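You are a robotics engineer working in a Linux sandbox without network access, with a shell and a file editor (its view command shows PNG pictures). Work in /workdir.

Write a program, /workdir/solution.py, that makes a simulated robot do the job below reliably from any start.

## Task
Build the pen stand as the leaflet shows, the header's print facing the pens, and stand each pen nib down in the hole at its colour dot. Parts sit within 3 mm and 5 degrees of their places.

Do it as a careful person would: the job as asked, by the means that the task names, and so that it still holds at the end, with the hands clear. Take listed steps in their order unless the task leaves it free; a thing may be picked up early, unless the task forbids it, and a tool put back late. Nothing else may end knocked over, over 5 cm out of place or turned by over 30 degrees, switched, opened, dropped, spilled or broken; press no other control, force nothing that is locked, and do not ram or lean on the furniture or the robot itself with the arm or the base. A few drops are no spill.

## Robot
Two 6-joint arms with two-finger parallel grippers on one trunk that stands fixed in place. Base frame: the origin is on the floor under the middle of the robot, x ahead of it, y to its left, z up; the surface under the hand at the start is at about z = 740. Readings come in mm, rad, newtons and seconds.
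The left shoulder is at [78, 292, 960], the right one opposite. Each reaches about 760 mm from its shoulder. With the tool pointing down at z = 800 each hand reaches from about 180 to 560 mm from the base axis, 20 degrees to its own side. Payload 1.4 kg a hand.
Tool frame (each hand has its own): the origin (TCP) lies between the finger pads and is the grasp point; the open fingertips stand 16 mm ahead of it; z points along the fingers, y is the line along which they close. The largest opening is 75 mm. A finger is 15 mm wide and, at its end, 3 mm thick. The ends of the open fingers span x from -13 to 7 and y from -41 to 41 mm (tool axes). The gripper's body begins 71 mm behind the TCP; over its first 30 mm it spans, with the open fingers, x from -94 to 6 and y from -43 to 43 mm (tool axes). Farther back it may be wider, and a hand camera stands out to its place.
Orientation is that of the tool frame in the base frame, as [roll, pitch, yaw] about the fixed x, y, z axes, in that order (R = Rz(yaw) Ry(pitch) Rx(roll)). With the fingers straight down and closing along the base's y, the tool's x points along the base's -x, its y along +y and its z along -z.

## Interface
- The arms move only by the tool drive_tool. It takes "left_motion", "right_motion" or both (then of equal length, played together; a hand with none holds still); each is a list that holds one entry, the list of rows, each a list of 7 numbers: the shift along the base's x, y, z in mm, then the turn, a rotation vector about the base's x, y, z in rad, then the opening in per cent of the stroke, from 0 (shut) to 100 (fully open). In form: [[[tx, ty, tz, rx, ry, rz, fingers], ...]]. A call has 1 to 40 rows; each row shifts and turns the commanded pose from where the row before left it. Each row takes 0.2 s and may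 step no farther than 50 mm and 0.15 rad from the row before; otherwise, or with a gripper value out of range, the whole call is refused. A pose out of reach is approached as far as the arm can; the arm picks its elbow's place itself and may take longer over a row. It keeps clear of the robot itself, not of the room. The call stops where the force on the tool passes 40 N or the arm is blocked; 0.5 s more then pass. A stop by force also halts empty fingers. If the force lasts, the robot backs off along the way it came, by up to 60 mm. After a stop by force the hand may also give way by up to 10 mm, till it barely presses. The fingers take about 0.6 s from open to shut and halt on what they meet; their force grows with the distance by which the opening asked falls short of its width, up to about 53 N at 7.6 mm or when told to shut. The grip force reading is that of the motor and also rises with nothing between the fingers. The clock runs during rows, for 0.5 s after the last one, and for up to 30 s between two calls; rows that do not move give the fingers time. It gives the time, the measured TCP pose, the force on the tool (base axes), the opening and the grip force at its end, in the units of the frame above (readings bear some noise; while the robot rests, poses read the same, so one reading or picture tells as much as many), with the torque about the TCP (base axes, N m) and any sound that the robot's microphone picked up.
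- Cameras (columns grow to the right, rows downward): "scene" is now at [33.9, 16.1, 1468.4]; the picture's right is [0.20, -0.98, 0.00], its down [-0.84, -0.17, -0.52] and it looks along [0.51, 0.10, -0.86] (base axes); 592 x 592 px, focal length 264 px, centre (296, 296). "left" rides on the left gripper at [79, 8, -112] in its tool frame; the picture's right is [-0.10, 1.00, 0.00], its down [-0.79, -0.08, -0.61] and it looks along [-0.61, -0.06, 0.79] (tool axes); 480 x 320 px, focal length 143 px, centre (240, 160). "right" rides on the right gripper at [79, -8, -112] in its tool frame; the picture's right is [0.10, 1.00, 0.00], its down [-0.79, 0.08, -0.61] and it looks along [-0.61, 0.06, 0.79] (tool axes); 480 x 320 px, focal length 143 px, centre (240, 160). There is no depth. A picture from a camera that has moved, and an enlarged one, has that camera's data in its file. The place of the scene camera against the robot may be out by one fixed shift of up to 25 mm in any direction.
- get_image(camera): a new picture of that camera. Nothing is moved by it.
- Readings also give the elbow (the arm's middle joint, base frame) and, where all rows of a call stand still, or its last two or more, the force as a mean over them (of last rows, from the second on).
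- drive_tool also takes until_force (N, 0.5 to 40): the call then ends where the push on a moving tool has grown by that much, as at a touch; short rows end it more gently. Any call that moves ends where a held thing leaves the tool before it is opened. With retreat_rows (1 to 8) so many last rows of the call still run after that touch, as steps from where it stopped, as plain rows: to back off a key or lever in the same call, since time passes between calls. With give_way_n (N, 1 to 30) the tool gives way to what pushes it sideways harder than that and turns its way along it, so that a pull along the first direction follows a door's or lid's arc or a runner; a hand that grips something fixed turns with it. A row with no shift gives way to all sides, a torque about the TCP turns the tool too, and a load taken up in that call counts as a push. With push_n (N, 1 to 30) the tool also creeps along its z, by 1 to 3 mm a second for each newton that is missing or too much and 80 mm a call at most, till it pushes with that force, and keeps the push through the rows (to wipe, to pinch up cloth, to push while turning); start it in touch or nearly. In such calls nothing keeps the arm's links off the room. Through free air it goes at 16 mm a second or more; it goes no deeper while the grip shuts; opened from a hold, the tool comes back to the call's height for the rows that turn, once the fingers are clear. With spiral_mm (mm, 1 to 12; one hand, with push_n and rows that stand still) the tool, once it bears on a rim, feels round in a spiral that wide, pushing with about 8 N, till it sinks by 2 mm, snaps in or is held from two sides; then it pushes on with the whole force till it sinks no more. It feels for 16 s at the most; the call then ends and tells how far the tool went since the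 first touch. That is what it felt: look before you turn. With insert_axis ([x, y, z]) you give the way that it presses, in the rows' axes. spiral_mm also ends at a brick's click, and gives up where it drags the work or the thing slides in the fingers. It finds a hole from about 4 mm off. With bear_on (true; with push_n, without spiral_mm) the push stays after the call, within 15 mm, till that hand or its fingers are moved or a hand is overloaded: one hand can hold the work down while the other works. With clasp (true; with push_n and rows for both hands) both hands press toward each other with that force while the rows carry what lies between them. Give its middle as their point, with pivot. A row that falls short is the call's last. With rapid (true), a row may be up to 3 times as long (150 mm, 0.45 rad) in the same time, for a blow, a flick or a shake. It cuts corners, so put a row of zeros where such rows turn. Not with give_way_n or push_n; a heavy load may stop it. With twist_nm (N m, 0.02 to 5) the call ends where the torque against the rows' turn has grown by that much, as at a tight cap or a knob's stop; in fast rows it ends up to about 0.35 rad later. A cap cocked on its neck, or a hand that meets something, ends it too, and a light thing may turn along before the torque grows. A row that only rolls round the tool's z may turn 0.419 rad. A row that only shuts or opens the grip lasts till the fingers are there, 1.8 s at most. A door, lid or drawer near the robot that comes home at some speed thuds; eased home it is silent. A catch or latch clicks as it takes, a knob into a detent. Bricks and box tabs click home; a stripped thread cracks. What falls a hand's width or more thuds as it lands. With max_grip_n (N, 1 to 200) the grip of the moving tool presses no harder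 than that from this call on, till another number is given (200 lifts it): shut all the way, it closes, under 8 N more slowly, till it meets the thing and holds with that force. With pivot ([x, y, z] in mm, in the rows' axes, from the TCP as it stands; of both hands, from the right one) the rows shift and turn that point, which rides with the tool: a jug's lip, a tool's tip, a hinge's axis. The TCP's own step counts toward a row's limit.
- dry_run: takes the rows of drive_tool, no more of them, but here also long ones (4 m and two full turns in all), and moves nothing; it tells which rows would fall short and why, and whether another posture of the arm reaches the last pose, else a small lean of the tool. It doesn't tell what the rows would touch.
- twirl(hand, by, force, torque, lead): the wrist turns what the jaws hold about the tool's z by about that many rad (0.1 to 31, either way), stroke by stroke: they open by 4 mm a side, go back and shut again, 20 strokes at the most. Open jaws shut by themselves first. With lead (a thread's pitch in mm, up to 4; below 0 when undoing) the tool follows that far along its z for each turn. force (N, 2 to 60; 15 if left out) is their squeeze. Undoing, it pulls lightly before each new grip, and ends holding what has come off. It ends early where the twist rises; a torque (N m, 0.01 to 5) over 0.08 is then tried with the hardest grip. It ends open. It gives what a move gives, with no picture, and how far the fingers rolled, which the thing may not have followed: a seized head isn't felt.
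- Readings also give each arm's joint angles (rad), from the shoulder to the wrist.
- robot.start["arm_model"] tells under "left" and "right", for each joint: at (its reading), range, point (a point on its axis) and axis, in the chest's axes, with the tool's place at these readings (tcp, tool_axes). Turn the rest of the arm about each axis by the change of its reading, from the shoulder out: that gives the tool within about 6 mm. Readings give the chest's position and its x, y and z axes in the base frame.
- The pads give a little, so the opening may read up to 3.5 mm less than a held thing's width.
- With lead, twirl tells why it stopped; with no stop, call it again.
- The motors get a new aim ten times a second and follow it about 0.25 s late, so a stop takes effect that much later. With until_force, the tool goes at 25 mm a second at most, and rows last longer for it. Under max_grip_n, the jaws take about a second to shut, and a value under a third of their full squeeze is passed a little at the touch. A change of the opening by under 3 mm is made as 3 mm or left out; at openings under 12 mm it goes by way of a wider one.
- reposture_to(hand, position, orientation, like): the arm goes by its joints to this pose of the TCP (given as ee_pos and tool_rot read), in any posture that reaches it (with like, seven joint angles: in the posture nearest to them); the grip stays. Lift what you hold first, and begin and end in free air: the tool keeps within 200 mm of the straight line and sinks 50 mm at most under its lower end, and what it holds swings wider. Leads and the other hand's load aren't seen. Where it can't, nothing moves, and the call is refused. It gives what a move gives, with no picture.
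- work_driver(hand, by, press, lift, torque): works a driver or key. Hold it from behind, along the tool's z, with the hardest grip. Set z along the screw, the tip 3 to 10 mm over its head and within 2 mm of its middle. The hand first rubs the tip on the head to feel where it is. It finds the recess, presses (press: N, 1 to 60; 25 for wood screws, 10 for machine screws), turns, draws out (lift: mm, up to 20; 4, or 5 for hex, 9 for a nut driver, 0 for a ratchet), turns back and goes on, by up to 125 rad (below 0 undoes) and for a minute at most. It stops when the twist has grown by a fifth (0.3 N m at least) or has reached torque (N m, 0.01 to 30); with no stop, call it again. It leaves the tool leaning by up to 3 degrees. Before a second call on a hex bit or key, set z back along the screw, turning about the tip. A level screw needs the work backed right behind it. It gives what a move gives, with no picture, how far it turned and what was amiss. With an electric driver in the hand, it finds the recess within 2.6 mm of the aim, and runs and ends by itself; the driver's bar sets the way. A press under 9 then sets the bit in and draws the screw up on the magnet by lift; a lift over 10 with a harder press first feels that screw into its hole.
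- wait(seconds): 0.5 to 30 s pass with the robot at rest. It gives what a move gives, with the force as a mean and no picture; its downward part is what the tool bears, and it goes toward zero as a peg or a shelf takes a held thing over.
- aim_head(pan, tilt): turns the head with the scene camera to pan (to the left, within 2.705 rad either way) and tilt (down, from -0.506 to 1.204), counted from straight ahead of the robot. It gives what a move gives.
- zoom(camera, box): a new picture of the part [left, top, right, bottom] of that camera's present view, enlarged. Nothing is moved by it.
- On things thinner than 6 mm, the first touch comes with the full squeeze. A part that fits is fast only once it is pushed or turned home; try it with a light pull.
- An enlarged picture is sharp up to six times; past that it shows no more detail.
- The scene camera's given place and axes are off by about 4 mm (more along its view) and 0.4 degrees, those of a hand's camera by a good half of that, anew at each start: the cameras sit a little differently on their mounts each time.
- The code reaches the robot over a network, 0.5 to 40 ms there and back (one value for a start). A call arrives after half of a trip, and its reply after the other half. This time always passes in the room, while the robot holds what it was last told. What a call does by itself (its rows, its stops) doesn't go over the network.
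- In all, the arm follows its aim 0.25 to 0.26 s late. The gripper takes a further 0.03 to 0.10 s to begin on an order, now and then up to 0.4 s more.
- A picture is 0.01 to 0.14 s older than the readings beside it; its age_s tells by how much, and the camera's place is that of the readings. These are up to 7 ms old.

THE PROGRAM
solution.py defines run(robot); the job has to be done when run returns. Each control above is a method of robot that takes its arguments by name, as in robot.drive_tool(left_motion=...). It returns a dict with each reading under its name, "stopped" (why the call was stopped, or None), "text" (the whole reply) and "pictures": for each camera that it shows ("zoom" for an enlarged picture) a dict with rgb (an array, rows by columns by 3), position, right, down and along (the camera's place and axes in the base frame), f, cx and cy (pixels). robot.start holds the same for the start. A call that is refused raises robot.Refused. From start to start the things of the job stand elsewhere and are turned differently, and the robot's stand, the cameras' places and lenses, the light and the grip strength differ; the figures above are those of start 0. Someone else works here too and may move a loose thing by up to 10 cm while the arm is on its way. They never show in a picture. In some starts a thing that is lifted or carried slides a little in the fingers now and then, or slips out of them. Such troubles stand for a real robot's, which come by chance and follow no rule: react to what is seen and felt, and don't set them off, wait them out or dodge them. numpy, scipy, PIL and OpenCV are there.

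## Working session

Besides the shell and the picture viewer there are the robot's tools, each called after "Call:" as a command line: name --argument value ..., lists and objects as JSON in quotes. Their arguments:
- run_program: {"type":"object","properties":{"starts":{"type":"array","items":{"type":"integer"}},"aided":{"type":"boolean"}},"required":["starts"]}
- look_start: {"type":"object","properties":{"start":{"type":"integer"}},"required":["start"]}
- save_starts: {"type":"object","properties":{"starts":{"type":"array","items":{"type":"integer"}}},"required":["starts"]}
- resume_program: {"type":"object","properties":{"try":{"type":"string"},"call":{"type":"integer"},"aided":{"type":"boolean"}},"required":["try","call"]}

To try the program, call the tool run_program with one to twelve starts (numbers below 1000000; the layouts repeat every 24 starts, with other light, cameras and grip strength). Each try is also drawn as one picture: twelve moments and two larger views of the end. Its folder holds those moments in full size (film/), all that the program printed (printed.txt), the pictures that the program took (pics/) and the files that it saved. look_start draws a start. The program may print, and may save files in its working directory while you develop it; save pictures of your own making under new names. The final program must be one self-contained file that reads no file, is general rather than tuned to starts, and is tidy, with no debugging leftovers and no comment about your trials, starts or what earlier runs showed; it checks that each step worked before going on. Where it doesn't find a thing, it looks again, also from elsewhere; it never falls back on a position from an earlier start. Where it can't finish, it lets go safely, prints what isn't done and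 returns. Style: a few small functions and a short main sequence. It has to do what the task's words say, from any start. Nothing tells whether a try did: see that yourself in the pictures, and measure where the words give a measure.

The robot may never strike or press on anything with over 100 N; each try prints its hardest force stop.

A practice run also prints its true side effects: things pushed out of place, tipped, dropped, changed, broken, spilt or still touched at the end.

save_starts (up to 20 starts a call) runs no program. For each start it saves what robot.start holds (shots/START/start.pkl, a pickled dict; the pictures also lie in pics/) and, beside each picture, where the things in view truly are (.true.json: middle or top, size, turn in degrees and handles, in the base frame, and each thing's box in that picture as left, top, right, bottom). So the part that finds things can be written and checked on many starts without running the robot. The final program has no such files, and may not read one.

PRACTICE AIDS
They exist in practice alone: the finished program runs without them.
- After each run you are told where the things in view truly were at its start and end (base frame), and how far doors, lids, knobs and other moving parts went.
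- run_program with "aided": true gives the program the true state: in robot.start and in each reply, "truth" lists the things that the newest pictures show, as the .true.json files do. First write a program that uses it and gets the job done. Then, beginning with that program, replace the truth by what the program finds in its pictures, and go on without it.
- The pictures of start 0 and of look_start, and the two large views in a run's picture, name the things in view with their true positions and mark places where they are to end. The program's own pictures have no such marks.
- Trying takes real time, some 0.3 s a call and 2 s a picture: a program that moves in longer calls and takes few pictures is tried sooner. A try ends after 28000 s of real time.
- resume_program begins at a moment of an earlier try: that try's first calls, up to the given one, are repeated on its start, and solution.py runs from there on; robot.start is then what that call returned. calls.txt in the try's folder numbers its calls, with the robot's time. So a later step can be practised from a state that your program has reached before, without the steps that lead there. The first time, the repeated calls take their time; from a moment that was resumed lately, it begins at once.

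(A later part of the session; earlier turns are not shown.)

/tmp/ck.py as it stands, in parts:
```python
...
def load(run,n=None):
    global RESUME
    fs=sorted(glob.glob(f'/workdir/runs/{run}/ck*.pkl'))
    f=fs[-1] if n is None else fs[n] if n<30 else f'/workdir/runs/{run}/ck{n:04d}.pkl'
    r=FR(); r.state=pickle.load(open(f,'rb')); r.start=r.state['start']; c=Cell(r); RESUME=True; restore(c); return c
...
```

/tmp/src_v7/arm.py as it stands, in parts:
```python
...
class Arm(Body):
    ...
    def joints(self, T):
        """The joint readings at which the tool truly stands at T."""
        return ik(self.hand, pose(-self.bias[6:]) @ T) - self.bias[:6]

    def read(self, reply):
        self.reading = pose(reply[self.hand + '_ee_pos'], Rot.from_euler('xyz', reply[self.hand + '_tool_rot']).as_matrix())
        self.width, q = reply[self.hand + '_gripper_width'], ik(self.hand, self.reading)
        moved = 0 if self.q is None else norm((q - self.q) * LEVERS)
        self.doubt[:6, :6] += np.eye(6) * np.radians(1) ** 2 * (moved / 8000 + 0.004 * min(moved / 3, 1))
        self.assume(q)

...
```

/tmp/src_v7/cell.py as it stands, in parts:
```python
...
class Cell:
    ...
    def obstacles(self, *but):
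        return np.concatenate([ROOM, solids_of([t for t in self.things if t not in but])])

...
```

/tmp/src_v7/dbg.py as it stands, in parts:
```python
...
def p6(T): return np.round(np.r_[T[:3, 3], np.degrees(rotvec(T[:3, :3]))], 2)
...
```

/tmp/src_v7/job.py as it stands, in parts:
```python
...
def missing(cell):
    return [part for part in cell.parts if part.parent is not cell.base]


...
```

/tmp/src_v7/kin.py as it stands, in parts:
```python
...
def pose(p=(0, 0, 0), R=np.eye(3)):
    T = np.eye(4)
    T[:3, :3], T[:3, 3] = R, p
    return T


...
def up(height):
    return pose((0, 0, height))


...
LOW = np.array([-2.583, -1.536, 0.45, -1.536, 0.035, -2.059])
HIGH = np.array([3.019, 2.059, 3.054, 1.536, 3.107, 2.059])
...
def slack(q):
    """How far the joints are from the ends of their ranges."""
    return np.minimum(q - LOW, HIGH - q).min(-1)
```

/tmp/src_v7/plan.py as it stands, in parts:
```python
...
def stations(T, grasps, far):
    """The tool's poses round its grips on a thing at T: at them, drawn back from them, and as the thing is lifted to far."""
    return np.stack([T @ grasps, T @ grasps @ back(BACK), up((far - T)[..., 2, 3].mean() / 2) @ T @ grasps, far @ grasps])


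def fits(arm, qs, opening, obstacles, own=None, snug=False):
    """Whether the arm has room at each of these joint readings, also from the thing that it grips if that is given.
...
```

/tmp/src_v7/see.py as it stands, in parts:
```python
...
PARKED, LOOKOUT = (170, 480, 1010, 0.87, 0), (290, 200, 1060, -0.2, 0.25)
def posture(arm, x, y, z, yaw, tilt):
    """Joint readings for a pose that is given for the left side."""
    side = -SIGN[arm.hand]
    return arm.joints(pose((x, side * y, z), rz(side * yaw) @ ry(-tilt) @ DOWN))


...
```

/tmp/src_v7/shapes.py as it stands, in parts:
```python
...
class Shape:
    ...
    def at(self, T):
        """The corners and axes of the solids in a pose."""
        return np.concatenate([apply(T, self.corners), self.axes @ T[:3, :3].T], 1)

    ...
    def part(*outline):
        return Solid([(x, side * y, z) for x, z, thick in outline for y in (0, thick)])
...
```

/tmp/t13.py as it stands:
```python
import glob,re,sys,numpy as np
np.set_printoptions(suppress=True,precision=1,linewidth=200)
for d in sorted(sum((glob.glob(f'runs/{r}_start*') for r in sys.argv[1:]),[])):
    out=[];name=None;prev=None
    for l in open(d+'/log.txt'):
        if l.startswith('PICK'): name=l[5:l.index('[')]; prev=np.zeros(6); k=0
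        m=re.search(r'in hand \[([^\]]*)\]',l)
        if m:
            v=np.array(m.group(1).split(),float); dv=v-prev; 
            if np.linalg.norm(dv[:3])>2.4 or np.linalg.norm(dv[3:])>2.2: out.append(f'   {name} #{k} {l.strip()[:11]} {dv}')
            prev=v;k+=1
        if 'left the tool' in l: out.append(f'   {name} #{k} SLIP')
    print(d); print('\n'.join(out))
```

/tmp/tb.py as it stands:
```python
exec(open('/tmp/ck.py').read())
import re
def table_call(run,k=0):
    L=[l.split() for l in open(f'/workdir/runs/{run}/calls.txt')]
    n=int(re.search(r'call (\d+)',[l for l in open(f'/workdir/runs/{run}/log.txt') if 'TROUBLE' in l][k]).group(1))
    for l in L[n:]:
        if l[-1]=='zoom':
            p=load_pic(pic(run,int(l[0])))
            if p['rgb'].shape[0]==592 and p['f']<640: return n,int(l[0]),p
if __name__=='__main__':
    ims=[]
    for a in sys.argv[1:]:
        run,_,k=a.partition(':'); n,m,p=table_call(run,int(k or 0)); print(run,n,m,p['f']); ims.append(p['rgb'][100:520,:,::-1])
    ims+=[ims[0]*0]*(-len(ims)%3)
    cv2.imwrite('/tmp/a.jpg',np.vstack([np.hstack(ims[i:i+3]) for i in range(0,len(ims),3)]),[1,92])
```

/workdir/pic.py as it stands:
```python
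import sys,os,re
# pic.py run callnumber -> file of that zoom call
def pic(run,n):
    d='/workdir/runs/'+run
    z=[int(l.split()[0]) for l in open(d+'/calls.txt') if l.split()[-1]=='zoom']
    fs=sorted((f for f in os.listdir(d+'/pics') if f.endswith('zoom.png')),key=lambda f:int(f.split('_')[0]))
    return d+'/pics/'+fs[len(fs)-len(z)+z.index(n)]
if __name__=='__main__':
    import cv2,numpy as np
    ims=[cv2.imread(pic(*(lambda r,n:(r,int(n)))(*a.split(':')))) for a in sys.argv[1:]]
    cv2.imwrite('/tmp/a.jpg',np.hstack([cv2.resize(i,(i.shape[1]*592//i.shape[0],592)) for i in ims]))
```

```bash
cd /workdir; for s in 0 1 2 3 5 6 8 9 10 11; do echo "== $s"; grep -n "SABOT\|FALLEN\|TROUBLE\|^find.*panel" runs/028_start$s/log.txt | cut -c1-210 | head -8; done; grep -h "left the tool" runs/0{17,19,23,26,27}_start*/printed.txt | wc -l; python3 /tmp/t13.py 019 023 026 027 | grep SLIP | awk '{print $1,$2,$3}' | sort | uniq -c
```

```text
== 0
100:SABOTAGE right side panel [359.75 257.65 823.64   4.21   5.46   1.42]
101:TROUBLE test drop call 68
103:find right side panel scene [[102.29, 0.8], [32.77, 0.58], [24.92, 0.54], [3.97, 0.48]] [335.36 244.57 745.58 -35.58 -78.52 -53.48]
104:find right side panel scene [[129.98, 0.88], [129.98, 0.88], [6.95, 0.49], [-41.86, 0.33]] [334.3  243.88 747.21 -35.51 -76.92 -52.65]
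121:FALLEN right side panel [334.44 243.96 746.86 -35.42 -76.87 -52.74] [303.69 292.84 756.24]
125:TROUBLE no hand can take the right side panel to its place call 84
142:FALLEN right side panel [334.4  243.92 746.99 -35.31 -76.89 -52.81] [303.62 292.78 756.39]
146:TROUBLE no hand can take the right side panel to its place call 97
== 1
103:SABOTAGE left side panel [410.69 291.72 781.94   1.52  -0.92 173.39]
104:TROUBLE test drop call 119
107:find left side panel scene [[3.98, 0.36], [2.46, 0.26], [1.2, 0.19], [0.0, 0.0]] [430.38 369.29 741.96  74.86  65.32 -74.45]
108:find left side panel scene [[-2.99, 0.08], [-2.99, 0.08], [-4.75, 0.0], [-15.65, 0.04]] [429.89 369.35 741.76  74.88  65.24 -74.35]
110:find left side panel left [[25.29, 0.5], [14.54, 0.45], [7.98, 0.5], [0.0, 0.0]] [577.57 145.89 743.85 107.15 -36.51 106.36]
111:find left side panel left [[-39.74, 0.06], [-43.51, 0.08], [-43.51, 0.08], [-50.66, 0.04]] [576.19 132.18 749.27  30.76  88.54 -24.95]
114:find left side panel right [[54.88, 0.66], [6.13, 0.31], [0.88, 0.41], [0.0, 0.0]] [221.68   1.04 731.57 -71.43  74.06  68.91]
115:find left side panel right [[6.98, 0.5], [6.98, 0.5], [-6.58, 0.42], [-56.74, 0.26]] [218.21   6.58 716.8  -67.48  69.88  71.28]
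== 2
60:SABOTAGE right side panel [354.31 451.8  897.6   38.58   9.62 -59.67]
61:TROUBLE test drop call 72
64:find right side panel scene [[16.86, 0.36], [10.5, 0.35], [1.19, 0.28], [0.0, 0.0]] [296.13 333.93 748.44   1.09 -19.07  -2.59]
65:find right side panel scene [[21.26, 0.35], [-1.16, 0.26], [-3.28, 0.22], [-5.32, 0.23]] [256.61 332.09 860.65   3.87 160.51   1.55]
67:find right side panel left [[36.96, 0.43], [35.53, 0.68], [33.02, 0.6], [18.95, 0.55]] [299.54 343.88 746.91   2.44 -14.49  -2.7 ]
68:find right side panel left [[-18.4, 0.19], [-36.08, 0.08], [-36.08, 0.08], [-41.33, 0.1]] [298.23 334.47 739.43 -21.14  -0.37 175.68]
71:find right side panel right [[54.94, 0.65], [45.88, 0.62], [6.25, 0.32], [1.86, 0.3]] [344.18 481.3  742.28 -55.32 -76.83 -53.12]
72:find right side panel right [[111.13, 0.83], [111.13, 0.83], [-9.94, 0.44], [-11.99, 0.44]] [345.   490.26 737.62 -55.5  -77.13 -53.29]
== 3
97:SABOTAGE left side panel [ 354.1   181.89  810.14   -2.82    2.96 -136.15]
98:TROUBLE test drop call 112
101:find left side panel scene [[51.5, 0.7], [31.7, 0.59], [27.53, 0.58], [12.4, 0.32]] [377.14 194.85 746.95  53.38  78.09 -43.8 ]
102:find left side panel scene [[114.91, 0.84], [114.91, 0.84], [0.99, 0.47], [-24.74, 0.36]] [367.33 189.83 767.83  50.73  80.48 -47.2 ]
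119:FALLEN left side panel [367.9  189.97 766.92  50.96  80.24 -46.96] [395.45 138.37 765.45]
123:TROUBLE no hand can take the left side panel to its place call 129
140:FALLEN left side panel [367.89 189.97 766.88  50.93  80.25 -47.01] [395.44 138.37 765.43]
144:TROUBLE no hand can take the left side panel to its place call 141
== 5
446:SABOTAGE right side panel [429.1  109.1  789.    -0.33  -3.5   11.28]
447:TROUBLE test drop call 102
449:find right side panel scene [[63.63, 0.66], [63.57, 0.72], [50.37, 0.62], [28.56, 0.42]] [434.74 166.15 740.52  90.42 -58.05  92.94]
450:find right side panel scene [[5.93, 0.49], [5.93, 0.49], [2.99, 0.48], [-43.79, 0.32]] [437.52 166.97 736.33  88.74 -59.47  95.75]
452:find right side panel left [[61.77, 0.68], [36.46, 0.48], [23.9, 0.56], [-1.99, 0.46]] [434.38 153.52 743.65  91.08 -57.43  93.58]
453:find right side panel left [[14.8, 0.53], [2.82, 0.45], [2.82, 0.45], [-10.81, 0.4]] [498.38  53.34 737.01 -89.34  47.79  92.13]
473:FALLEN right side panel [491.55  52.72 713.35 -79.37  54.84 103.88] [461.87 102.08 723.64]
477:TROUBLE no hand can take the right side panel to its place call 122
== 6
109:TROUBLE the base is not where it was call 68
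205:SABOTAGE right side panel [262.89 339.16 818.92  -0.01   3.19 -10.27]
206:TROUBLE test drop call 121
208:find right side panel scene [[140.59, 0.84], [120.19, 0.85], [118.24, 0.85], [34.86, 0.58]] [234.41 253.38 744.64 -31.68  74.18  49.63]
209:find right side panel scene [[93.89, 0.73], [93.89, 0.73], [-39.79, 0.37], [-97.92, 0.2]] [233.79 252.08 748.67 -30.63  76.76  52.15]
225:FALLEN right side panel [233.64 251.64 749.   -30.65  76.25  52.12] [267.17 298.15 760.63]
304:SABOTAGE left side panel [ 336.45  344.48  815.12   10.72    6.36 -123.39]
305:TROUBLE test drop call 233
== 8
97:SABOTAGE left side panel [ 415.84  275.68  792.04   -4.6     0.37 -159.01]
98:TROUBLE test drop call 118
101:find left side panel scene [[23.98, 0.73], [17.98, 0.56], [12.99, 0.54], [11.99, 0.53]] [495.08 288.23 745.43 -41.83 -87.55 -42.51]
102:find left side panel scene [[0.0, 0.0], [0.0, 0.0], [0.0, 0.0], [-1.0, 0.0]] [427.34 383.3  737.42  90.91 -48.36  99.59]
104:find left side panel left [[24.02, 0.56], [15.21, 0.45], [10.53, 0.49], [0.71, 0.32]] [ 221.76 -153.34  759.09  129.42    1.52 -124.56]
105:find left side panel left [[-4.81, 0.42], [-8.68, 0.4], [-8.68, 0.4], [-25.25, 0.32]] [ 221.44 -153.84  763.93   -0.33  -90.29    0.13]
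108:find left side panel right [[41.8, 0.75], [40.31, 0.71], [37.99, 0.71], [36.94, 0.74]] [496.54 308.61 741.89 -41.32 -82.18 -42.22]
109:find left side panel right [[42.92, 0.73], [42.92, 0.73], [36.97, 0.74], [30.93, 0.66]] [495.82 308.4  742.97 -42.61 -81.65 -40.48]
== 9
109:SABOTAGE right side panel [420.86 220.36 806.6   -1.78   4.91 -30.48]
110:TROUBLE test drop call 71
112:find right side panel scene [[12.09, 0.46], [-7.95, 0.17], [-12.14, 0.19], [-14.58, 0.26]] [ 288.64 -236.03  738.9     6.43   87.54   -5.77]
113:find right side panel scene [[-38.33, 0.22], [-42.11, 0.14], [-72.1, 0.09], [-81.78, 0.09]] [ 408.24 -249.18  757.58   -9.12 -100.25   -3.71]
115:find right side panel left [[15.4, 0.49], [4.95, 0.31], [1.0, 0.23], [0.0, 0.0]] [583.35 141.84 737.96  68.89 -66.43  73.73]
116:find right side panel left [[-12.05, 0.15], [-16.96, 0.16], [-16.96, 0.16], [-27.93, 0.17]] [593.79  26.64 748.52 -74.78  67.9   67.41]
119:find right side panel right [[36.08, 0.45], [28.78, 0.58], [15.85, 0.52], [12.57, 0.41]] [ 359.79  294.1   753.64 -127.41  -11.05 -105.65]
120:find right side panel right [[-17.34, 0.22], [-27.35, 0.21], [-28.02, 0.21], [-43.02, 0.18]] [360.81 295.46 757.72 -14.03  95.61  11.93]
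== 10
56:SABOTAGE right side panel [317.71 238.3  793.36   3.46   3.52 -25.96]
57:TROUBLE test drop call 66
114:SABOTAGE left side panel [ 274.06  209.55  827.28  -18.21    2.44 -160.07]
115:TROUBLE test drop call 126
118:find left side panel scene [[96.86, 0.79], [93.93, 0.77], [84.9, 0.75], [65.83, 0.65]] [ 241.9   162.79  754.5  -124.23   23.36 -125.92]
119:find left side panel scene [[120.84, 0.86], [120.84, 0.86], [-15.59, 0.41], [-57.9, 0.28]] [ 240.8   159.54  758.35 -125.1    24.1  -122.07]
138:FALLEN left side panel [ 240.17  159.85  757.13 -122.48   25.3  -123.6 ] [297.84 150.04 756.27]
142:TROUBLE no hand can take the left side panel to its place call 144
== 11
84:SABOTAGE right side panel [255.04 259.12 833.23  -9.19   9.41  -1.62]
85:TROUBLE test drop call 70
87:find right side panel scene [[101.64, 0.92], [12.24, 0.46], [5.99, 0.49], [5.23, 0.29]] [250.23 261.54 743.59  51.23 -79.41  50.89]
88:find right side panel scene [[89.9, 0.89], [89.9, 0.89], [-14.02, 0.33], [-61.05, 0.16]] [250.25 261.79 743.13  50.69 -78.56  50.9 ]
105:FALLEN right side panel [250.58 262.02 741.97  50.76 -78.61  50.96] [225.43 209.2  742.5 ]
109:TROUBLE no hand can take the right side panel to its place call 85
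126:FALLEN right side panel [250.68 261.96 742.06  50.75 -78.68  50.84] [225.44 209.17 742.52]
130:TROUBLE no hand can take the right side panel to its place call 97
9
      2 back plate right
      1 front plate left
      3 front plate right
      1 left side panel
      1 pen right 0.46
      1 step block left
```

```bash
cd /workdir; ls runs/028_start0/film runs/028_start0 | head -40; python3 - <<'E'
import cv2,glob,numpy as np
ims=[]
for s in (0,1,2,3,5,6,8,9,10,11):
    f=sorted(glob.glob(f'runs/028_start{s}/film/*'))
    g=[x for x in f if 'end' in x] or f
    im=cv2.imread(g[0]); print(g, im.shape)
    ims.append(cv2.resize(im,(480,360)))
ims+= [np.zeros_like(ims[0])]*2
cv2.imwrite('/tmp/a.jpg',np.vstack([np.hstack(ims[i:i+4]) for i in (0,4,8)]))
E
```

```text
runs/028_start0:
calls.txt
ck0052.pkl
ck0084.pkl
ck0097.pkl
ck0110.pkl
ck0123.pkl
ck0136.pkl
film
film.png
log.txt
look001.jpg
look002.jpg
look003.jpg
look004.jpg
look005.jpg
look006.jpg
look007.jpg
look008.jpg
look009.jpg
look010.jpg
look011.jpg
look012.jpg
look013.jpg
look014.jpg
look015.jpg
look016.jpg
look017.jpg
look018.jpg
look019.jpg
look020.jpg
look021.jpg
look022.jpg
look023.jpg
look024.jpg
look025.jpg
look026.jpg
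look027.jpg
look028.jpg
look029.jpg
['runs/028_start0/film/00_0s.png', 'runs/028_start0/film/01_21s.png', 'runs/028_start0/film/02_31s.png', 'runs/028_start0/film/03_54s.png', 'runs/028_start0/film/04_75s.png', 'runs/028_start0/film/05_98s.png', 'runs/028_start0/film/06_111s.png', 'runs/028_start0/film/07_135s.png', 'runs/028_start0/film/08_166s.png', 'runs/028_start0/film/09_206s.png', 'runs/028_start0/film/10_242s.png', 'runs/028_start0/film/11_274s.png'] (400, 640, 3)
['runs/028_start1/film/00_0s.png', 'runs/028_start1/film/01_21s.png', 'runs/028_start1/film/02_48s.png', 'runs/028_start1/film/03_66s.png', 'runs/028_start1/film/04_90s.png', 'runs/028_start1/film/05_121s.png', 'runs/028_start1/film/06_145s.png', 'runs/028_start1/film/07_182s.png', 'runs/028_start1/film/08_215s.png', 'runs/028_start1/film/09_262s.png', 'runs/028_start1/film/10_333s.png', 'runs/028_start1/film/11_393s.png'] (400, 640, 3)
['runs/028_start2/film/00_0s.png', 'runs/028_start2/film/01_21s.png', 'runs/028_start2/film/02_32s.png', 'runs/028_start2/film/03_53s.png', 'runs/028_start2/film/04_70s.png', 'runs/028_start2/film/05_90s.png', 'runs/028_start2/film/06_104s.png', 'runs/028_start2/film/07_134s.png', 'runs/028_start2/film/08_150s.png', 'runs/028_start2/film/09_184s.png', 'runs/028_start2/film/10_208s.png', 'runs/028_start2/film/11_239s.png'] (400, 640, 3)
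['runs/028_start3/film/00_0s.png', 'runs/028_start3/film/01_22s.png', 'runs/028_start3/film/02_41s.png', 'runs/028_start3/film/03_60s.png', 'runs/028_start3/film/04_82s.png', 'runs/028_start3/film/05_99s.png', 'runs/028_start3/film/06_133s.png', 'runs/028_start3/film/07_162s.png', 'runs/028_start3/film/08_198s.png', 'runs/028_start3/film/09_246s.png', 'runs/028_start3/film/10_301s.png', 'runs/028_start3/film/11_353s.png'] (400, 640, 3)
['runs/028_start5/film/00_0s.png', 'runs/028_start5/film/01_23s.png', 'runs/028_start5/film/02_33s.png', 'runs/028_start5/film/03_55s.png', 'runs/028_start5/film/04_66s.png', 'runs/028_start5/film/05_83s.png', 'runs/028_start5/film/06_94s.png', 'runs/028_start5/film/07_120s.png', 'runs/028_start5/film/08_138s.png', 'runs/028_start5/film/09_166s.png', 'runs/028_start5/film/10_190s.png', 'runs/028_start5/film/11_231s.png'] (400, 640, 3)
['runs/028_start6/film/00_0s.png', 'runs/028_start6/film/01_24s.png', 'runs/028_start6/film/02_60s.png', 'runs/028_start6/film/03_79s.png', 'runs/028_start6/film/04_105s.png', 'runs/028_start6/film/05_137s.png', 'runs/028_start6/film/06_182s.png', 'runs/028_start6/film/07_234s.png', 'runs/028_start6/film/08_310s.png', 'runs/028_start6/film/09_364s.png', 'runs/028_start6/film/10_455s.png', 'runs/028_start6/film/11_544s.png'] (400, 640, 3)
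['runs/028_start8/film/00_0s.png', 'runs/028_start8/film/01_21s.png', 'runs/028_start8/film/02_45s.png', 'runs/028_start8/film/03_71s.png', 'runs/028_start8/film/04_88s.png', 'runs/028_start8/film/05_110s.png', 'runs/028_start8/film/06_144s.png', 'runs/028_start8/film/07_174s.png', 'runs/028_start8/film/08_206s.png', 'runs/028_start8/film/09_248s.png', 'runs/028_start8/film/10_314s.png', 'runs/028_start8/film/11_349s.png'] (400, 640, 3)
['runs/028_start9/film/00_0s.png', 'runs/028_start9/film/01_20s.png', 'runs/028_start9/film/02_47s.png', 'runs/028_start9/film/03_65s.png', 'runs/028_start9/film/04_84s.png', 'runs/028_start9/film/05_103s.png', 'runs/028_start9/film/06_137s.png', 'runs/028_start9/film/07_164s.png', 'runs/028_start9/film/08_198s.png', 'runs/028_start9/film/09_237s.png', 'runs/028_start9/film/10_298s.png', 'runs/028_start9/film/11_348s.png'] (400, 640, 3)
['runs/028_start10/film/00_0s.png', 'runs/028_start10/film/01_26s.png', 'runs/028_start10/film/02_47s.png', 'runs/028_start10/film/03_72s.png', 'runs/028_start10/film/04_89s.png', 'runs/028_start10/film/05_117s.png', 'runs/028_start10/film/06_144s.png', 'runs/028_start10/film/07_179s.png', 'runs/028_start10/film/08_216s.png', 'runs/028_start10/film/09_278s.png', 'runs/028_start10/film/10_338s.png', 'runs/028_start10/film/11_405s.png'] (400, 640, 3)
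['runs/028_start11/film/00_0s.png', 'runs/028_start11/film/01_13s.png', 'runs/028_start11/film/02_31s.png', 'runs/028_start11/film/03_51s.png', 'runs/028_start11/film/04_72s.png', 'runs/028_start11/film/05_85s.png', 'runs/028_start11/film/06_113s.png', 'runs/028_start11/film/07_126s.png', 'runs/028_start11/film/08_148s.png', 'runs/028_start11/film/09_177s.png', 'runs/028_start11/film/10_218s.png', 'runs/028_start11/film/11_230s.png'] (400, 640, 3)
```

```bash
cd /workdir; python3 - <<'E'
import cv2,glob,numpy as np
ims=[]
for s in (0,1,2,3,5,6,8,9,10,11):
    f=sorted(glob.glob(f'runs/028_start{s}/film/*'))
    im=cv2.imread(f[-1]); im=cv2.resize(im,(560,350)); cv2.putText(im,str(s),(5,25),0,1,(0,0,255),2)
    ims.append(im)
ims+= [np.zeros_like(ims[0])]*2
cv2.imwrite('/tmp/a.jpg',np.vstack([np.hstack(ims[i:i+3]) for i in (0,3,6,9)]))
E
python3 /tmp/t13.py 019 023 026 027 | grep -B0 "SLIP\|^runs" | grep -B1 SLIP | grep -v "^--"; grep -l "left the tool\|left the" runs/017*/printed.txt runs/017*/log.txt
```

```text
   pen right 0.46  #1 SLIP
   front plate right 0.31  #1 SLIP
   front plate right 0.27  #4 SLIP
   front plate right 0.25  #2 SLIP
   front plate left 0.25  #1 SLIP
   back plate right 0.08  #0 SLIP
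   back plate right 0.08  #1 SLIP
runs/027_start72
   left side panel left 0.25  #0 SLIP
runs/027_start76
   step block left 0.25  #1 SLIP
```

View /tmp/a.jpg

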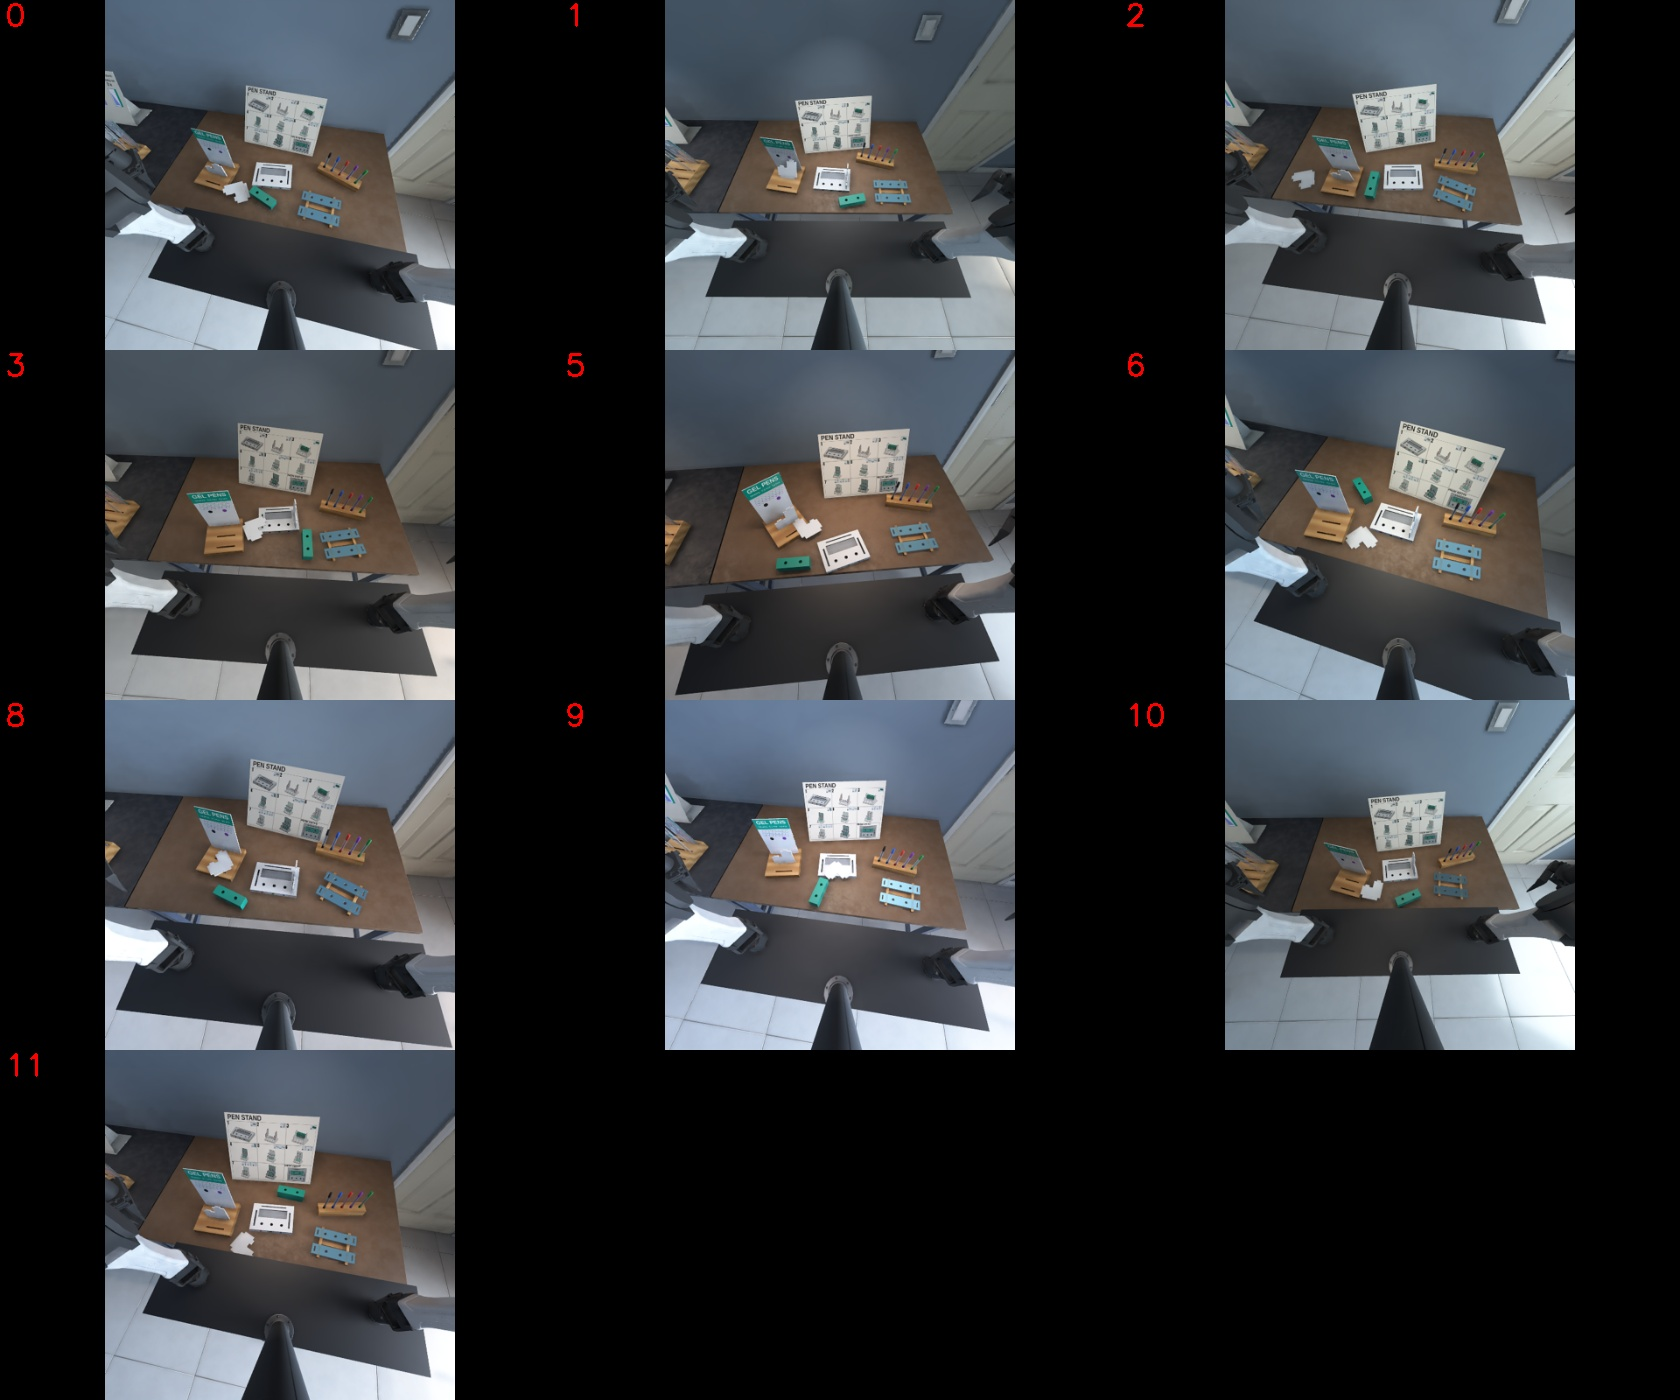

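```bash
cd /workdir; cat /tmp/ck.py; echo ----; cat /tmp/off.py; echo ----; cat /tmp/t11.py; echo ---; cat resume.py; ls runs/028_start{0,3,6,10,11}/ck*
```

```text
import sys,glob
sys.path.insert(0,'/workdir')
for f in ('kin','shapes','vis','arm','cell','plan','see','job','dbg','log'): exec(open(f'/workdir/src/{f}.py').read())
from pic import pic
log=lambda *a:0
snap=lambda *a:0
class FR: pass
def load(run,n=None):
    global RESUME
    fs=sorted(glob.glob(f'/workdir/runs/{run}/ck*.pkl'))
    f=fs[-1] if n is None else fs[n] if n<30 else f'/workdir/runs/{run}/ck{n:04d}.pkl'
    r=FR(); r.state=pickle.load(open(f,'rb')); r.start=r.state['start']; c=Cell(r); RESUME=True; restore(c); return c
def view_of(c,run,n,cam=None): return View(load_pic(pic(run,n)),cam or c.eye)
----
import sys
for f in ('kin','shapes','vis','arm','cell','plan','dbg'): exec(open(f'/workdir/src/{f}.py').read())
log=lambda *a:0
class Fake:
    def __init__(s,st): s.start=pickle.load(open(f'/workdir/shots/{st}/start.pkl','rb'))
LEAF=pickle.load(open('/workdir/leaf.pkl','rb')) if __import__('os').path.exists('/workdir/leaf.pkl') else None
def world(st):
    c=Cell(Fake(st))
    for th,n in ((c.base,'stand base'),(c.rack,'slotted'),(c.rest,'plate rest'),(c.tray,'pen block'),(c.block,'step block')): th.local=true_pose(st,n)
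    if LEAF: c.leaflet.local=LEAF[st]
    c.rack.home=c.rack.T; c.front=corners(*c.things)[:,0].min()-15
    return c
def gs(G): return '(%d,%d,%d t%d)'%(*G[:3,3],np.degrees(np.arccos(-G[2,2])))
----
__name__='x'
exec(open('/tmp/tb.py').read())
log=print
import time
def backdrop(c,run):
    st=int(run.split('start')[1]); v=View(load_pic(pic(run,3)),c.eye)
    with supposing(c):
        for th,n in ((c.base,'stand base'),(c.rack,'slotted'),(c.rest,'plate rest'),(c.tray,'pen block')): th.local=true_pose(st,n)
        c2=Cell(c.robot)
        for th,n in ((c2.base,'stand base'),(c2.rack,'slotted'),(c2.rest,'plate rest'),(c2.tray,'pen block'),(c2.block,'step block')): th.local=true_pose(st,n)
        v.blank([t for t in c2.things if t is not c2.leaflet])
    return v
ims=[]
for a in sys.argv[1:]:
    run,_,k=a.partition(':'); n,m,p=table_call(run,int(k or 0))
    ck=max(int(f[-8:-4]) for f in glob.glob(f'/workdir/runs/{run}/ck*.pkl') if int(f[-8:-4])<n)
    c=load(run,ck); part=missing(c)[0]; print(run,ck,part.name,'leaflet',p6(c.leaflet.T))
    for a in c.arms: a.assume(posture(a,*PARKED))
    part.come_loose(AWAY)
    v=View(p,c.eye); t=time.time()
    v.discount([t for t in c.things if t not in c.group(part)],(c.leaflet,c.header))
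    v.discount_old(c.backdrop if c.backdrop.rgb.max()>0 else backdrop(c,run))
    P=scan_table(v,c.group(part),part.rests,part.yaws)
    print(best_pose(c,part,v,P+[part.berth.T,part.place.T]), apply(part.T,part.shape.middle), time.time()-t)
    v.rgb[v.taken>0]*=(1,.6,.6)
    ims.append(cv2.resize(draw(v,None,[part],c.scene()),None,fx=.5,fy=.5,interpolation=cv2.INTER_AREA)[100:560])
ims+=[ims[0]*0]*(-len(ims)%3)
cv2.imwrite('/tmp/a.jpg',np.vstack([np.hstack(ims[i:i+3]) for i in range(0,len(ims),3)]),[1,92])
---
import sys,base64,zlib,re
# python3 resume.py runs/017_start1/ck0123.pkl [POST code] : embed a checkpoint in the dev solution.py
s=open('/workdir/solution.py').read()
b=base64.b64encode(zlib.compress(open(sys.argv[1],'rb').read())).decode()
s=s.replace('RESUME=None','RESUME=%r'%b).replace("__import__('base64').b64decode(RESUME)","__import__('zlib').decompress(__import__('base64').b64decode(RESUME))")
if len(sys.argv)>2: s=s.replace('POST=None','POST=%r'%sys.argv[2])
open('/workdir/solution.py','w').write(s)
runs/028_start0/ck0052.pkl
runs/028_start0/ck0084.pkl
runs/028_start0/ck0097.pkl
runs/028_start0/ck0110.pkl
runs/028_start0/ck0123.pkl
runs/028_start0/ck0136.pkl
runs/028_start10/ck0051.pkl
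runs/028_start10/ck0076.pkl
runs/028_start10/ck0111.pkl
runs/028_start10/ck0144.pkl
runs/028_start10/ck0158.pkl
runs/028_start10/ck0171.pkl
runs/028_start10/ck0184.pkl
runs/028_start10/ck0197.pkl
runs/028_start10/ck0210.pkl
runs/028_start11/ck0055.pkl
runs/028_start11/ck0085.pkl
runs/028_start11/ck0097.pkl
runs/028_start11/ck0108.pkl
runs/028_start11/ck0119.pkl
runs/028_start11/ck0130.pkl
runs/028_start3/ck0052.pkl
runs/028_start3/ck0096.pkl
runs/028_start3/ck0129.pkl
runs/028_start3/ck0141.pkl
runs/028_start3/ck0152.pkl
runs/028_start3/ck0164.pkl
runs/028_start3/ck0175.pkl
runs/028_start3/ck0186.pkl
runs/028_start6/ck0105.pkl
runs/028_start6/ck0134.pkl
runs/028_start6/ck0218.pkl
runs/028_start6/ck0250.pkl
runs/028_start6/ck0262.pkl
runs/028_start6/ck0273.pkl
runs/028_start6/ck0284.pkl
runs/028_start6/ck0295.pkl
runs/028_start6/ck0306.pkl
```

```bash
cd /workdir; cat > /tmp/t20.py <<'E'
exec(open('/tmp/ck.py').read())
for run,n in (('028_start0',84),('028_start11',85),('028_start6',250),('028_start10',144),('028_start3',129)):
    c=load(run,n); part=missing(c)[0]; print(run,part.name,p6(part.T),len(part.grips))
    sp=part.spares
    for arm in c.arms:
        ob=c.obstacles(part)
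        for name,T,far in (('from',part.T,up(30)@part.T),('to',part.place.T,part.place.far()),('origin',part.origin.T,part.origin.far())):
            qs=arm.joints(stations(T,np.stack([g.pose for g in sp]),far)); sl=slack(qs).min(0)
            print(' ',arm.hand,name,''.join('.' if sl[i]<.04 else 'O' if fits(arm,qs[:2,i],62,ob,part.shape.at(T),name=='from') else 'x' for i in range(len(sp))))
print([(round(g.pose[2,3]),np.round(g.pose[:3,2],1).tolist(),np.round(g.pose[:3,0],1).tolist()) for g in sp[:10]])
E
python3 /tmp/t20.py
```

```text
028_start0 right side panel [334.44 243.96 746.86 -35.42 -76.87 -52.74] 172
  left from .OO..OO..OO..OO..OO..OO..OO..OO..O...O..
  left to O...O...O...O...O...O...x...x...........
  left origin O...O...O...O...O...O...O...O...........
  right from ........................................
  right to ..O...O...x...x...x...x...x...x...x...x.
  right origin ........................................
028_start11 right side panel [250.58 262.02 741.97  50.76 -78.61  50.96] 172
  left from ..x...x...x...x...x...x..xx..xx..xx..xx.
  left to O...O...O...O...O...O...x...x...........
  left origin x...x...................................
  right from .x...x...x...x...x...x...x...x..........
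  right to ..O...O...O...O...x...O...x...x.........
  right origin ........................................
028_start6 left side panel [311.22 310.07 742.46  94.35  49.49 -93.96] 172
  left from x..Ox..OO..Ox..xO..OO..OO..OO..OO..OO..O
  left to x..xx..x...x...x...x....................
  left origin ..x...x.................................
  right from ...O...O...O...O.......O................
  right to ..x...x...x...x...x...x...x...x...x...x.
  right origin ........................................
028_start10 left side panel [ 240.17  159.85  757.13 -122.48   25.3  -123.6 ] 172
  left from ..................x...x...x...x...O...x.
  left to x..xx..xx..xx..xx...x...x...x...........
  left origin ..x...x.................................
  right from ..................x...x..Ox..Ox..OO..Ox.
  right to ..x...x...x...x...x...x...x...x...x...x.
  right origin ........................................
028_start3 left side panel [367.9  189.97 766.92  50.96  80.24 -46.96] 172
  left from ........................O...O...O...O...
  left to x..xx..xx..xx..xx..xx..xx...x...........
  left origin ..x...x...x...x.........................
  right from x..xx..xx...x...O...O...................
  right to ..x...x...x...x...x...x...x...x...x...x.
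  right origin ..........x...x...x...x...x...x...x...x.
[(90, [0.8, 0.0, -0.6], [-0.6, 0.0, -0.8]), (90, [-0.8, 0.0, -0.6], [-0.6, 0.0, 0.8]), (90, [-0.8, 0.0, -0.6], [0.6, -0.0, -0.8]), (90, [0.8, -0.0, -0.6], [0.6, -0.0, 0.8]), (105, [0.8, 0.0, -0.6], [-0.6, 0.0, -0.8]), (105, [-0.8, 0.0, -0.6], [-0.6, 0.0, 0.8]), (105, [-0.8, 0.0, -0.6], [0.6, -0.0, -0.8]), (105, [0.8, -0.0, -0.6], [0.6, -0.0, 0.8]), (88, [0.9, 0.0, -0.5], [-0.5, 0.0, -0.9]), (88, [-0.9, 0.0, -0.5], [-0.5, 0.0, 0.9])]
```

```bash
cd /workdir; sed -n 453,500p runs/028_start5/log.txt | cut -c1-200; tail -8 runs/028_start5/calls.txt | cut -c1-200; grep -c layout runs/028_start5/log.txt
```

```text
find right side panel left [[14.8, 0.53], [2.82, 0.45], [2.82, 0.45], [-10.81, 0.4]] [498.38  53.34 737.01 -89.34  47.79  92.13]
   route left 1 30 60 60
  look 20 base:98 all 98 z 0.4
  look 21 rack:82 leftsi:97 header:86 all 88 z 0.9
   review left side panel 0.97
   review header 0.87
  look 22 plater:58 frontp:99 backpl:99 all 86 z 0.3
   review front plate 0.99
   review back plate 0.99
  look 23 penblo:98 pen:75 pen:74 pen:73 pen:66 pen:80 all 79 z 1.1
   review pen 0.76
   review pen 0.75
   review pen 0.74
   review pen 0.67
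   review pen 0.8
   watch 30 [np.float64(0.767), np.float64(0.897), np.float64(0.916)] False
   route left 2 22 60 42
  look 24 base:94/98 rights:64/45 all 93/70 z 3.1
   SUSPECTS ['right side panel']
  look 25 base:94/98 rights:64/45 all 93/69 z 3.0
FALLEN right side panel [491.55  52.72 713.35 -79.37  54.84 103.88] [461.87 102.08 723.64]
   route left 3 30 42 60
  look 26 stepbl:97 all 97 z 0.6
CHECKPOINT 122 t 207.6
TROUBLE no hand can take the right side panel to its place call 122
TROUBLE the left hand cannot reach there call 122
TROUBLE the left hand cannot reach there call 122
TROUBLE the left hand cannot reach there call 122
TROUBLE the left hand cannot reach there call 122
116 183.1 s zoom
117 190.0 s drive_tool
118 190.1 s zoom
119 190.1 s zoom
120 200.0 s drive_tool
121 207.6 s drive_tool
122 207.6 s zoom
123 231.1 s drive_tool
183
```

```bash
cd /workdir; cat > /tmp/t21.py <<'E'
exec(open('/tmp/ck.py').read())
c=load('028_start5',122)
for a in c.arms:
    print(a.hand,a.q,slack(a.q),np.degrees(a.bias[:6]),a.bias[6:],posture(a,*PARKED),posture(a,*LOOKOUT))
    a.bias=a.bias*0; print(posture(a,*PARKED), posture(a,*PARKED)-LOW, HIGH-posture(a,*PARKED))
E
python3 /tmp/t21.py; grep -h "^bias" runs/02[678]*/log.txt | cut -c1-100 | shuf -n 12
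```

```text
left [-0.88  0.    1.72  1.54  1.57 -0.02] 0.0006262210922449718 [-1.09  0.76 -0.94 -6.28 -0.3  -0.16] [-35.15  -2.61   1.15] [-0.88  0.01  1.7   1.54  1.58 -0.02] [0.37 0.01 1.49 1.51 1.61 0.15]
[-1.   -0.06  1.77  1.44  1.57 -0.13] [1.59 1.47 1.32 2.97 1.54 1.93] [4.02 2.12 1.29 0.1  1.54 2.19]
right [-1.01 -0.09  1.77  1.4   1.59 -0.18] 0.13998219683931756 [-0.17  0.34  0.61  2.71 -0.96  2.25] [ 6.88 -3.92 -1.18] [-1.01 -0.09  1.77  1.4   1.59 -0.18] [ 0.44 -0.11  1.58  1.37  1.64  0.19]
[-1.   -0.06  1.77  1.44  1.57 -0.13] [1.59 1.47 1.32 2.97 1.54 1.93] [4.02 2.12 1.29 0.1  1.54 2.19]
bias left [-0.22  0.12  0.18  0.23 -0.07  1.  ] [ 6.57  3.09 -0.65]
bias left [ 0.07  0.43  0.9   3.55  1.63 -3.05] [ 3.78 10.39 -2.09]
bias right [ 0.03 -0.05 -0.03 -1.54  1.08  1.03] [-7.49  7.48 -0.86]
bias left [ 0.23  0.26  0.54  1.87  0.07 -2.3 ] [ 0.81  1.72 -1.44]
bias right [ 0.01  0.09  0.22  0.52 -0.45  0.42] [-2.21  1.8  -0.85]
bias right [ 0.03 -0.06 -0.05 -1.52  1.07  1.04] [-7.18  7.44 -0.73]
bias right [ 0.2  -0.03 -0.05 -0.7   0.48 -1.08] [-2.58  3.52 -0.19]
bias left [-0.35  0.01  0.05 -0.15 -0.74  3.  ] [-0.07  1.85 -0.36]
bias left [ 0.08 -0.43 -0.37 -5.47 -0.19  1.52] [-26.66  -2.74  -2.11]
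bias right [0.04 0.18 0.2  0.27 0.13 0.18] [ 9.42  7.03 -0.57]
bias right [-0.17  0.04  0.16  0.78 -0.22  1.58] [-4.08 -0.88 -0.46]
bias right [-0.48  0.06  0.1   0.17 -0.71  3.8 ] [ 3.28 -2.36 -0.38]
```

```bash
cd /workdir; cp -r src /tmp/src_v7b; cat > /tmp/t21.py <<'E'
exec(open('/tmp/ck.py').read())
c=load('028_start5',122)
for a in c.arms:
    a.bias=a.bias*0; print(posture(a,*PARKED).round(3).tolist(), posture(a,*LOOKOUT).round(3).tolist())
E
python3 /tmp/t21.py; grep -n "posture(\|PARKED\|LOOKOUT" src/{arm,cell,plan,see,job,log}.py; sed -n 1,70p src/job.py
```

```text
[-0.996, -0.062, 1.766, 1.437, 1.571, -0.126] [0.409, -0.093, 1.577, 1.413, 1.622, 0.203]
[-0.996, -0.062, 1.766, 1.437, 1.571, -0.126] [0.409, -0.093, 1.577, 1.413, 1.622, 0.203]
src/see.py:5:PARKED, LOOKOUT = (170, 480, 1010, 0.87, 0), (290, 200, 1060, -0.2, 0.25)
src/see.py:8:def posture(arm, x, y, z, yaw, tilt):
src/see.py:32:        if np.abs(posture(arm, *PARKED) - arm.q).max() > 0.1:
src/see.py:33:            go(cell, arm, posture(arm, *PARKED), 30, polite=True)
src/see.py:104:            go(cell, arm, posture(arm, *LOOKOUT), 45)
src/see.py:134:    go(cell, arm, posture(arm, *LOOKOUT), 45)
src/log.py:66:        a.read(cell.robot.r.start); a.aim=fk(a.hand,posture(a,*PARKED)); a.opening=a.width; a.trim=np.zeros(6)


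# ---------------------------------------------------------------- gripping and placing

def lower(arm, T):
    """Lower the tool to T; where it meets a rim it lifts and tries again a little to the side. Tells whether it got there."""
    for shift in ((0, 0, 0), (0, 1.5, 0), (0, -1.5, 0), (1.5, 0, 0), (-1.5, 0, 0)):
        if any(shift):
            above = up(arm.T[2, 3] - T[2, 3] + 4) @ T
            arm.trace([above, above @ pose(shift), above @ pose(shift)], SHAKE)
        arm.slide(T @ pose(shift), 3, SHAKE)
        log('    lower', shift, p6(inv(T) @ arm.T), round(arm.T[2, 3] - T[2, 3], 1))  #DBG
        if arm.T[2, 3] - T[2, 3] < 3.2:
            return True
    return False


def surround(cell, arm, thing, grasp, opening):
    """Bring the open fingers round a thing, looking on the way."""
    arm.grip(opening)
    go(cell, arm, arm.joints(thing.T @ grasp @ back(BACK)))
    measure(cell, [arm], cell.group(thing))
    arm.settle(thing.T @ grasp @ back(14), 2)
    measure(cell, [arm], cell.group(thing), around=apply(thing.T @ grasp, box(*[(-60, 60)] * 3).corners))
    if thing in cell.parts:
        arm.settle(thing.T @ grasp, 1.3, tries=3)
    else:
        arm.settle(thing.T @ grasp @ back(7), 0.8)
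        if not lower(arm, up(-1.5) @ thing.T @ grasp):
            raise Trouble(f'the fingers do not get round the rim of the {thing.name}')
    log('   at grasp', p6(inv(thing.T @ grasp) @ arm.T))  #DBG


def take_hold(cell, arm, thing, grasp, width, opening):
    surround(cell, arm, thing, grasp, opening)
    arm.grip(0)
    log('   width', thing.name, arm.width)  #DBG
    if not arm.holds(width):
        arm.grip(opening)
        raise Trouble(f'the fingers missed the {thing.name}')


def let_go(arm, opening):
    """Open a little, so that what was held comes to rest between the fingers; then open wide and draw back."""
    arm.relax()
    arm.load = None
    if opening > arm.width + 8:
        arm.grip(arm.width + 4.5)
    arm.grip(opening)
    arm.slide(arm.T @ back(BACK), 7, SHAKE)


def pick(cell, part, plan):
    """Grip a part and lift it clear of its berth. Should that have to be done again, another grip is preferred."""
    arm, grip, berth = plan.arm, part.grips[plan.number], part.berth
    log('PICK', part.name, arm.hand, round(plan.ease, 2), p6(plan.before), plan.openings)  #DBG
    part.grips[plan.number] = grip._replace(merit=grip.merit - 0.1)
    take_hold(cell, arm, part, plan.before, plan.width, plan.openings[0])
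    berth.parent, berth.local = part.parent, part.local @ plan.before @ inv(plan.after)
    part.parent, part.local, part.doubt, arm.load, arm.plan = arm, inv(plan.after), spread(0, 0), part, plan
    part.loosen((2, 0.7, 2), (0.8, 1.5, 0.8), plan.after)
    for _ in range(2):
        short = berth.lift + offset(berth.T, part.T, part.guides)[1]
        if short > 8:
            arm.settle(up(short) @ arm.T, 4, pace=5, tries=2)
            measure(cell, [arm], [part])
            log('   in hand', p6(part.local @ plan.after), arm.width)  #DBG


def seat(cell, arm, part, slot):
```

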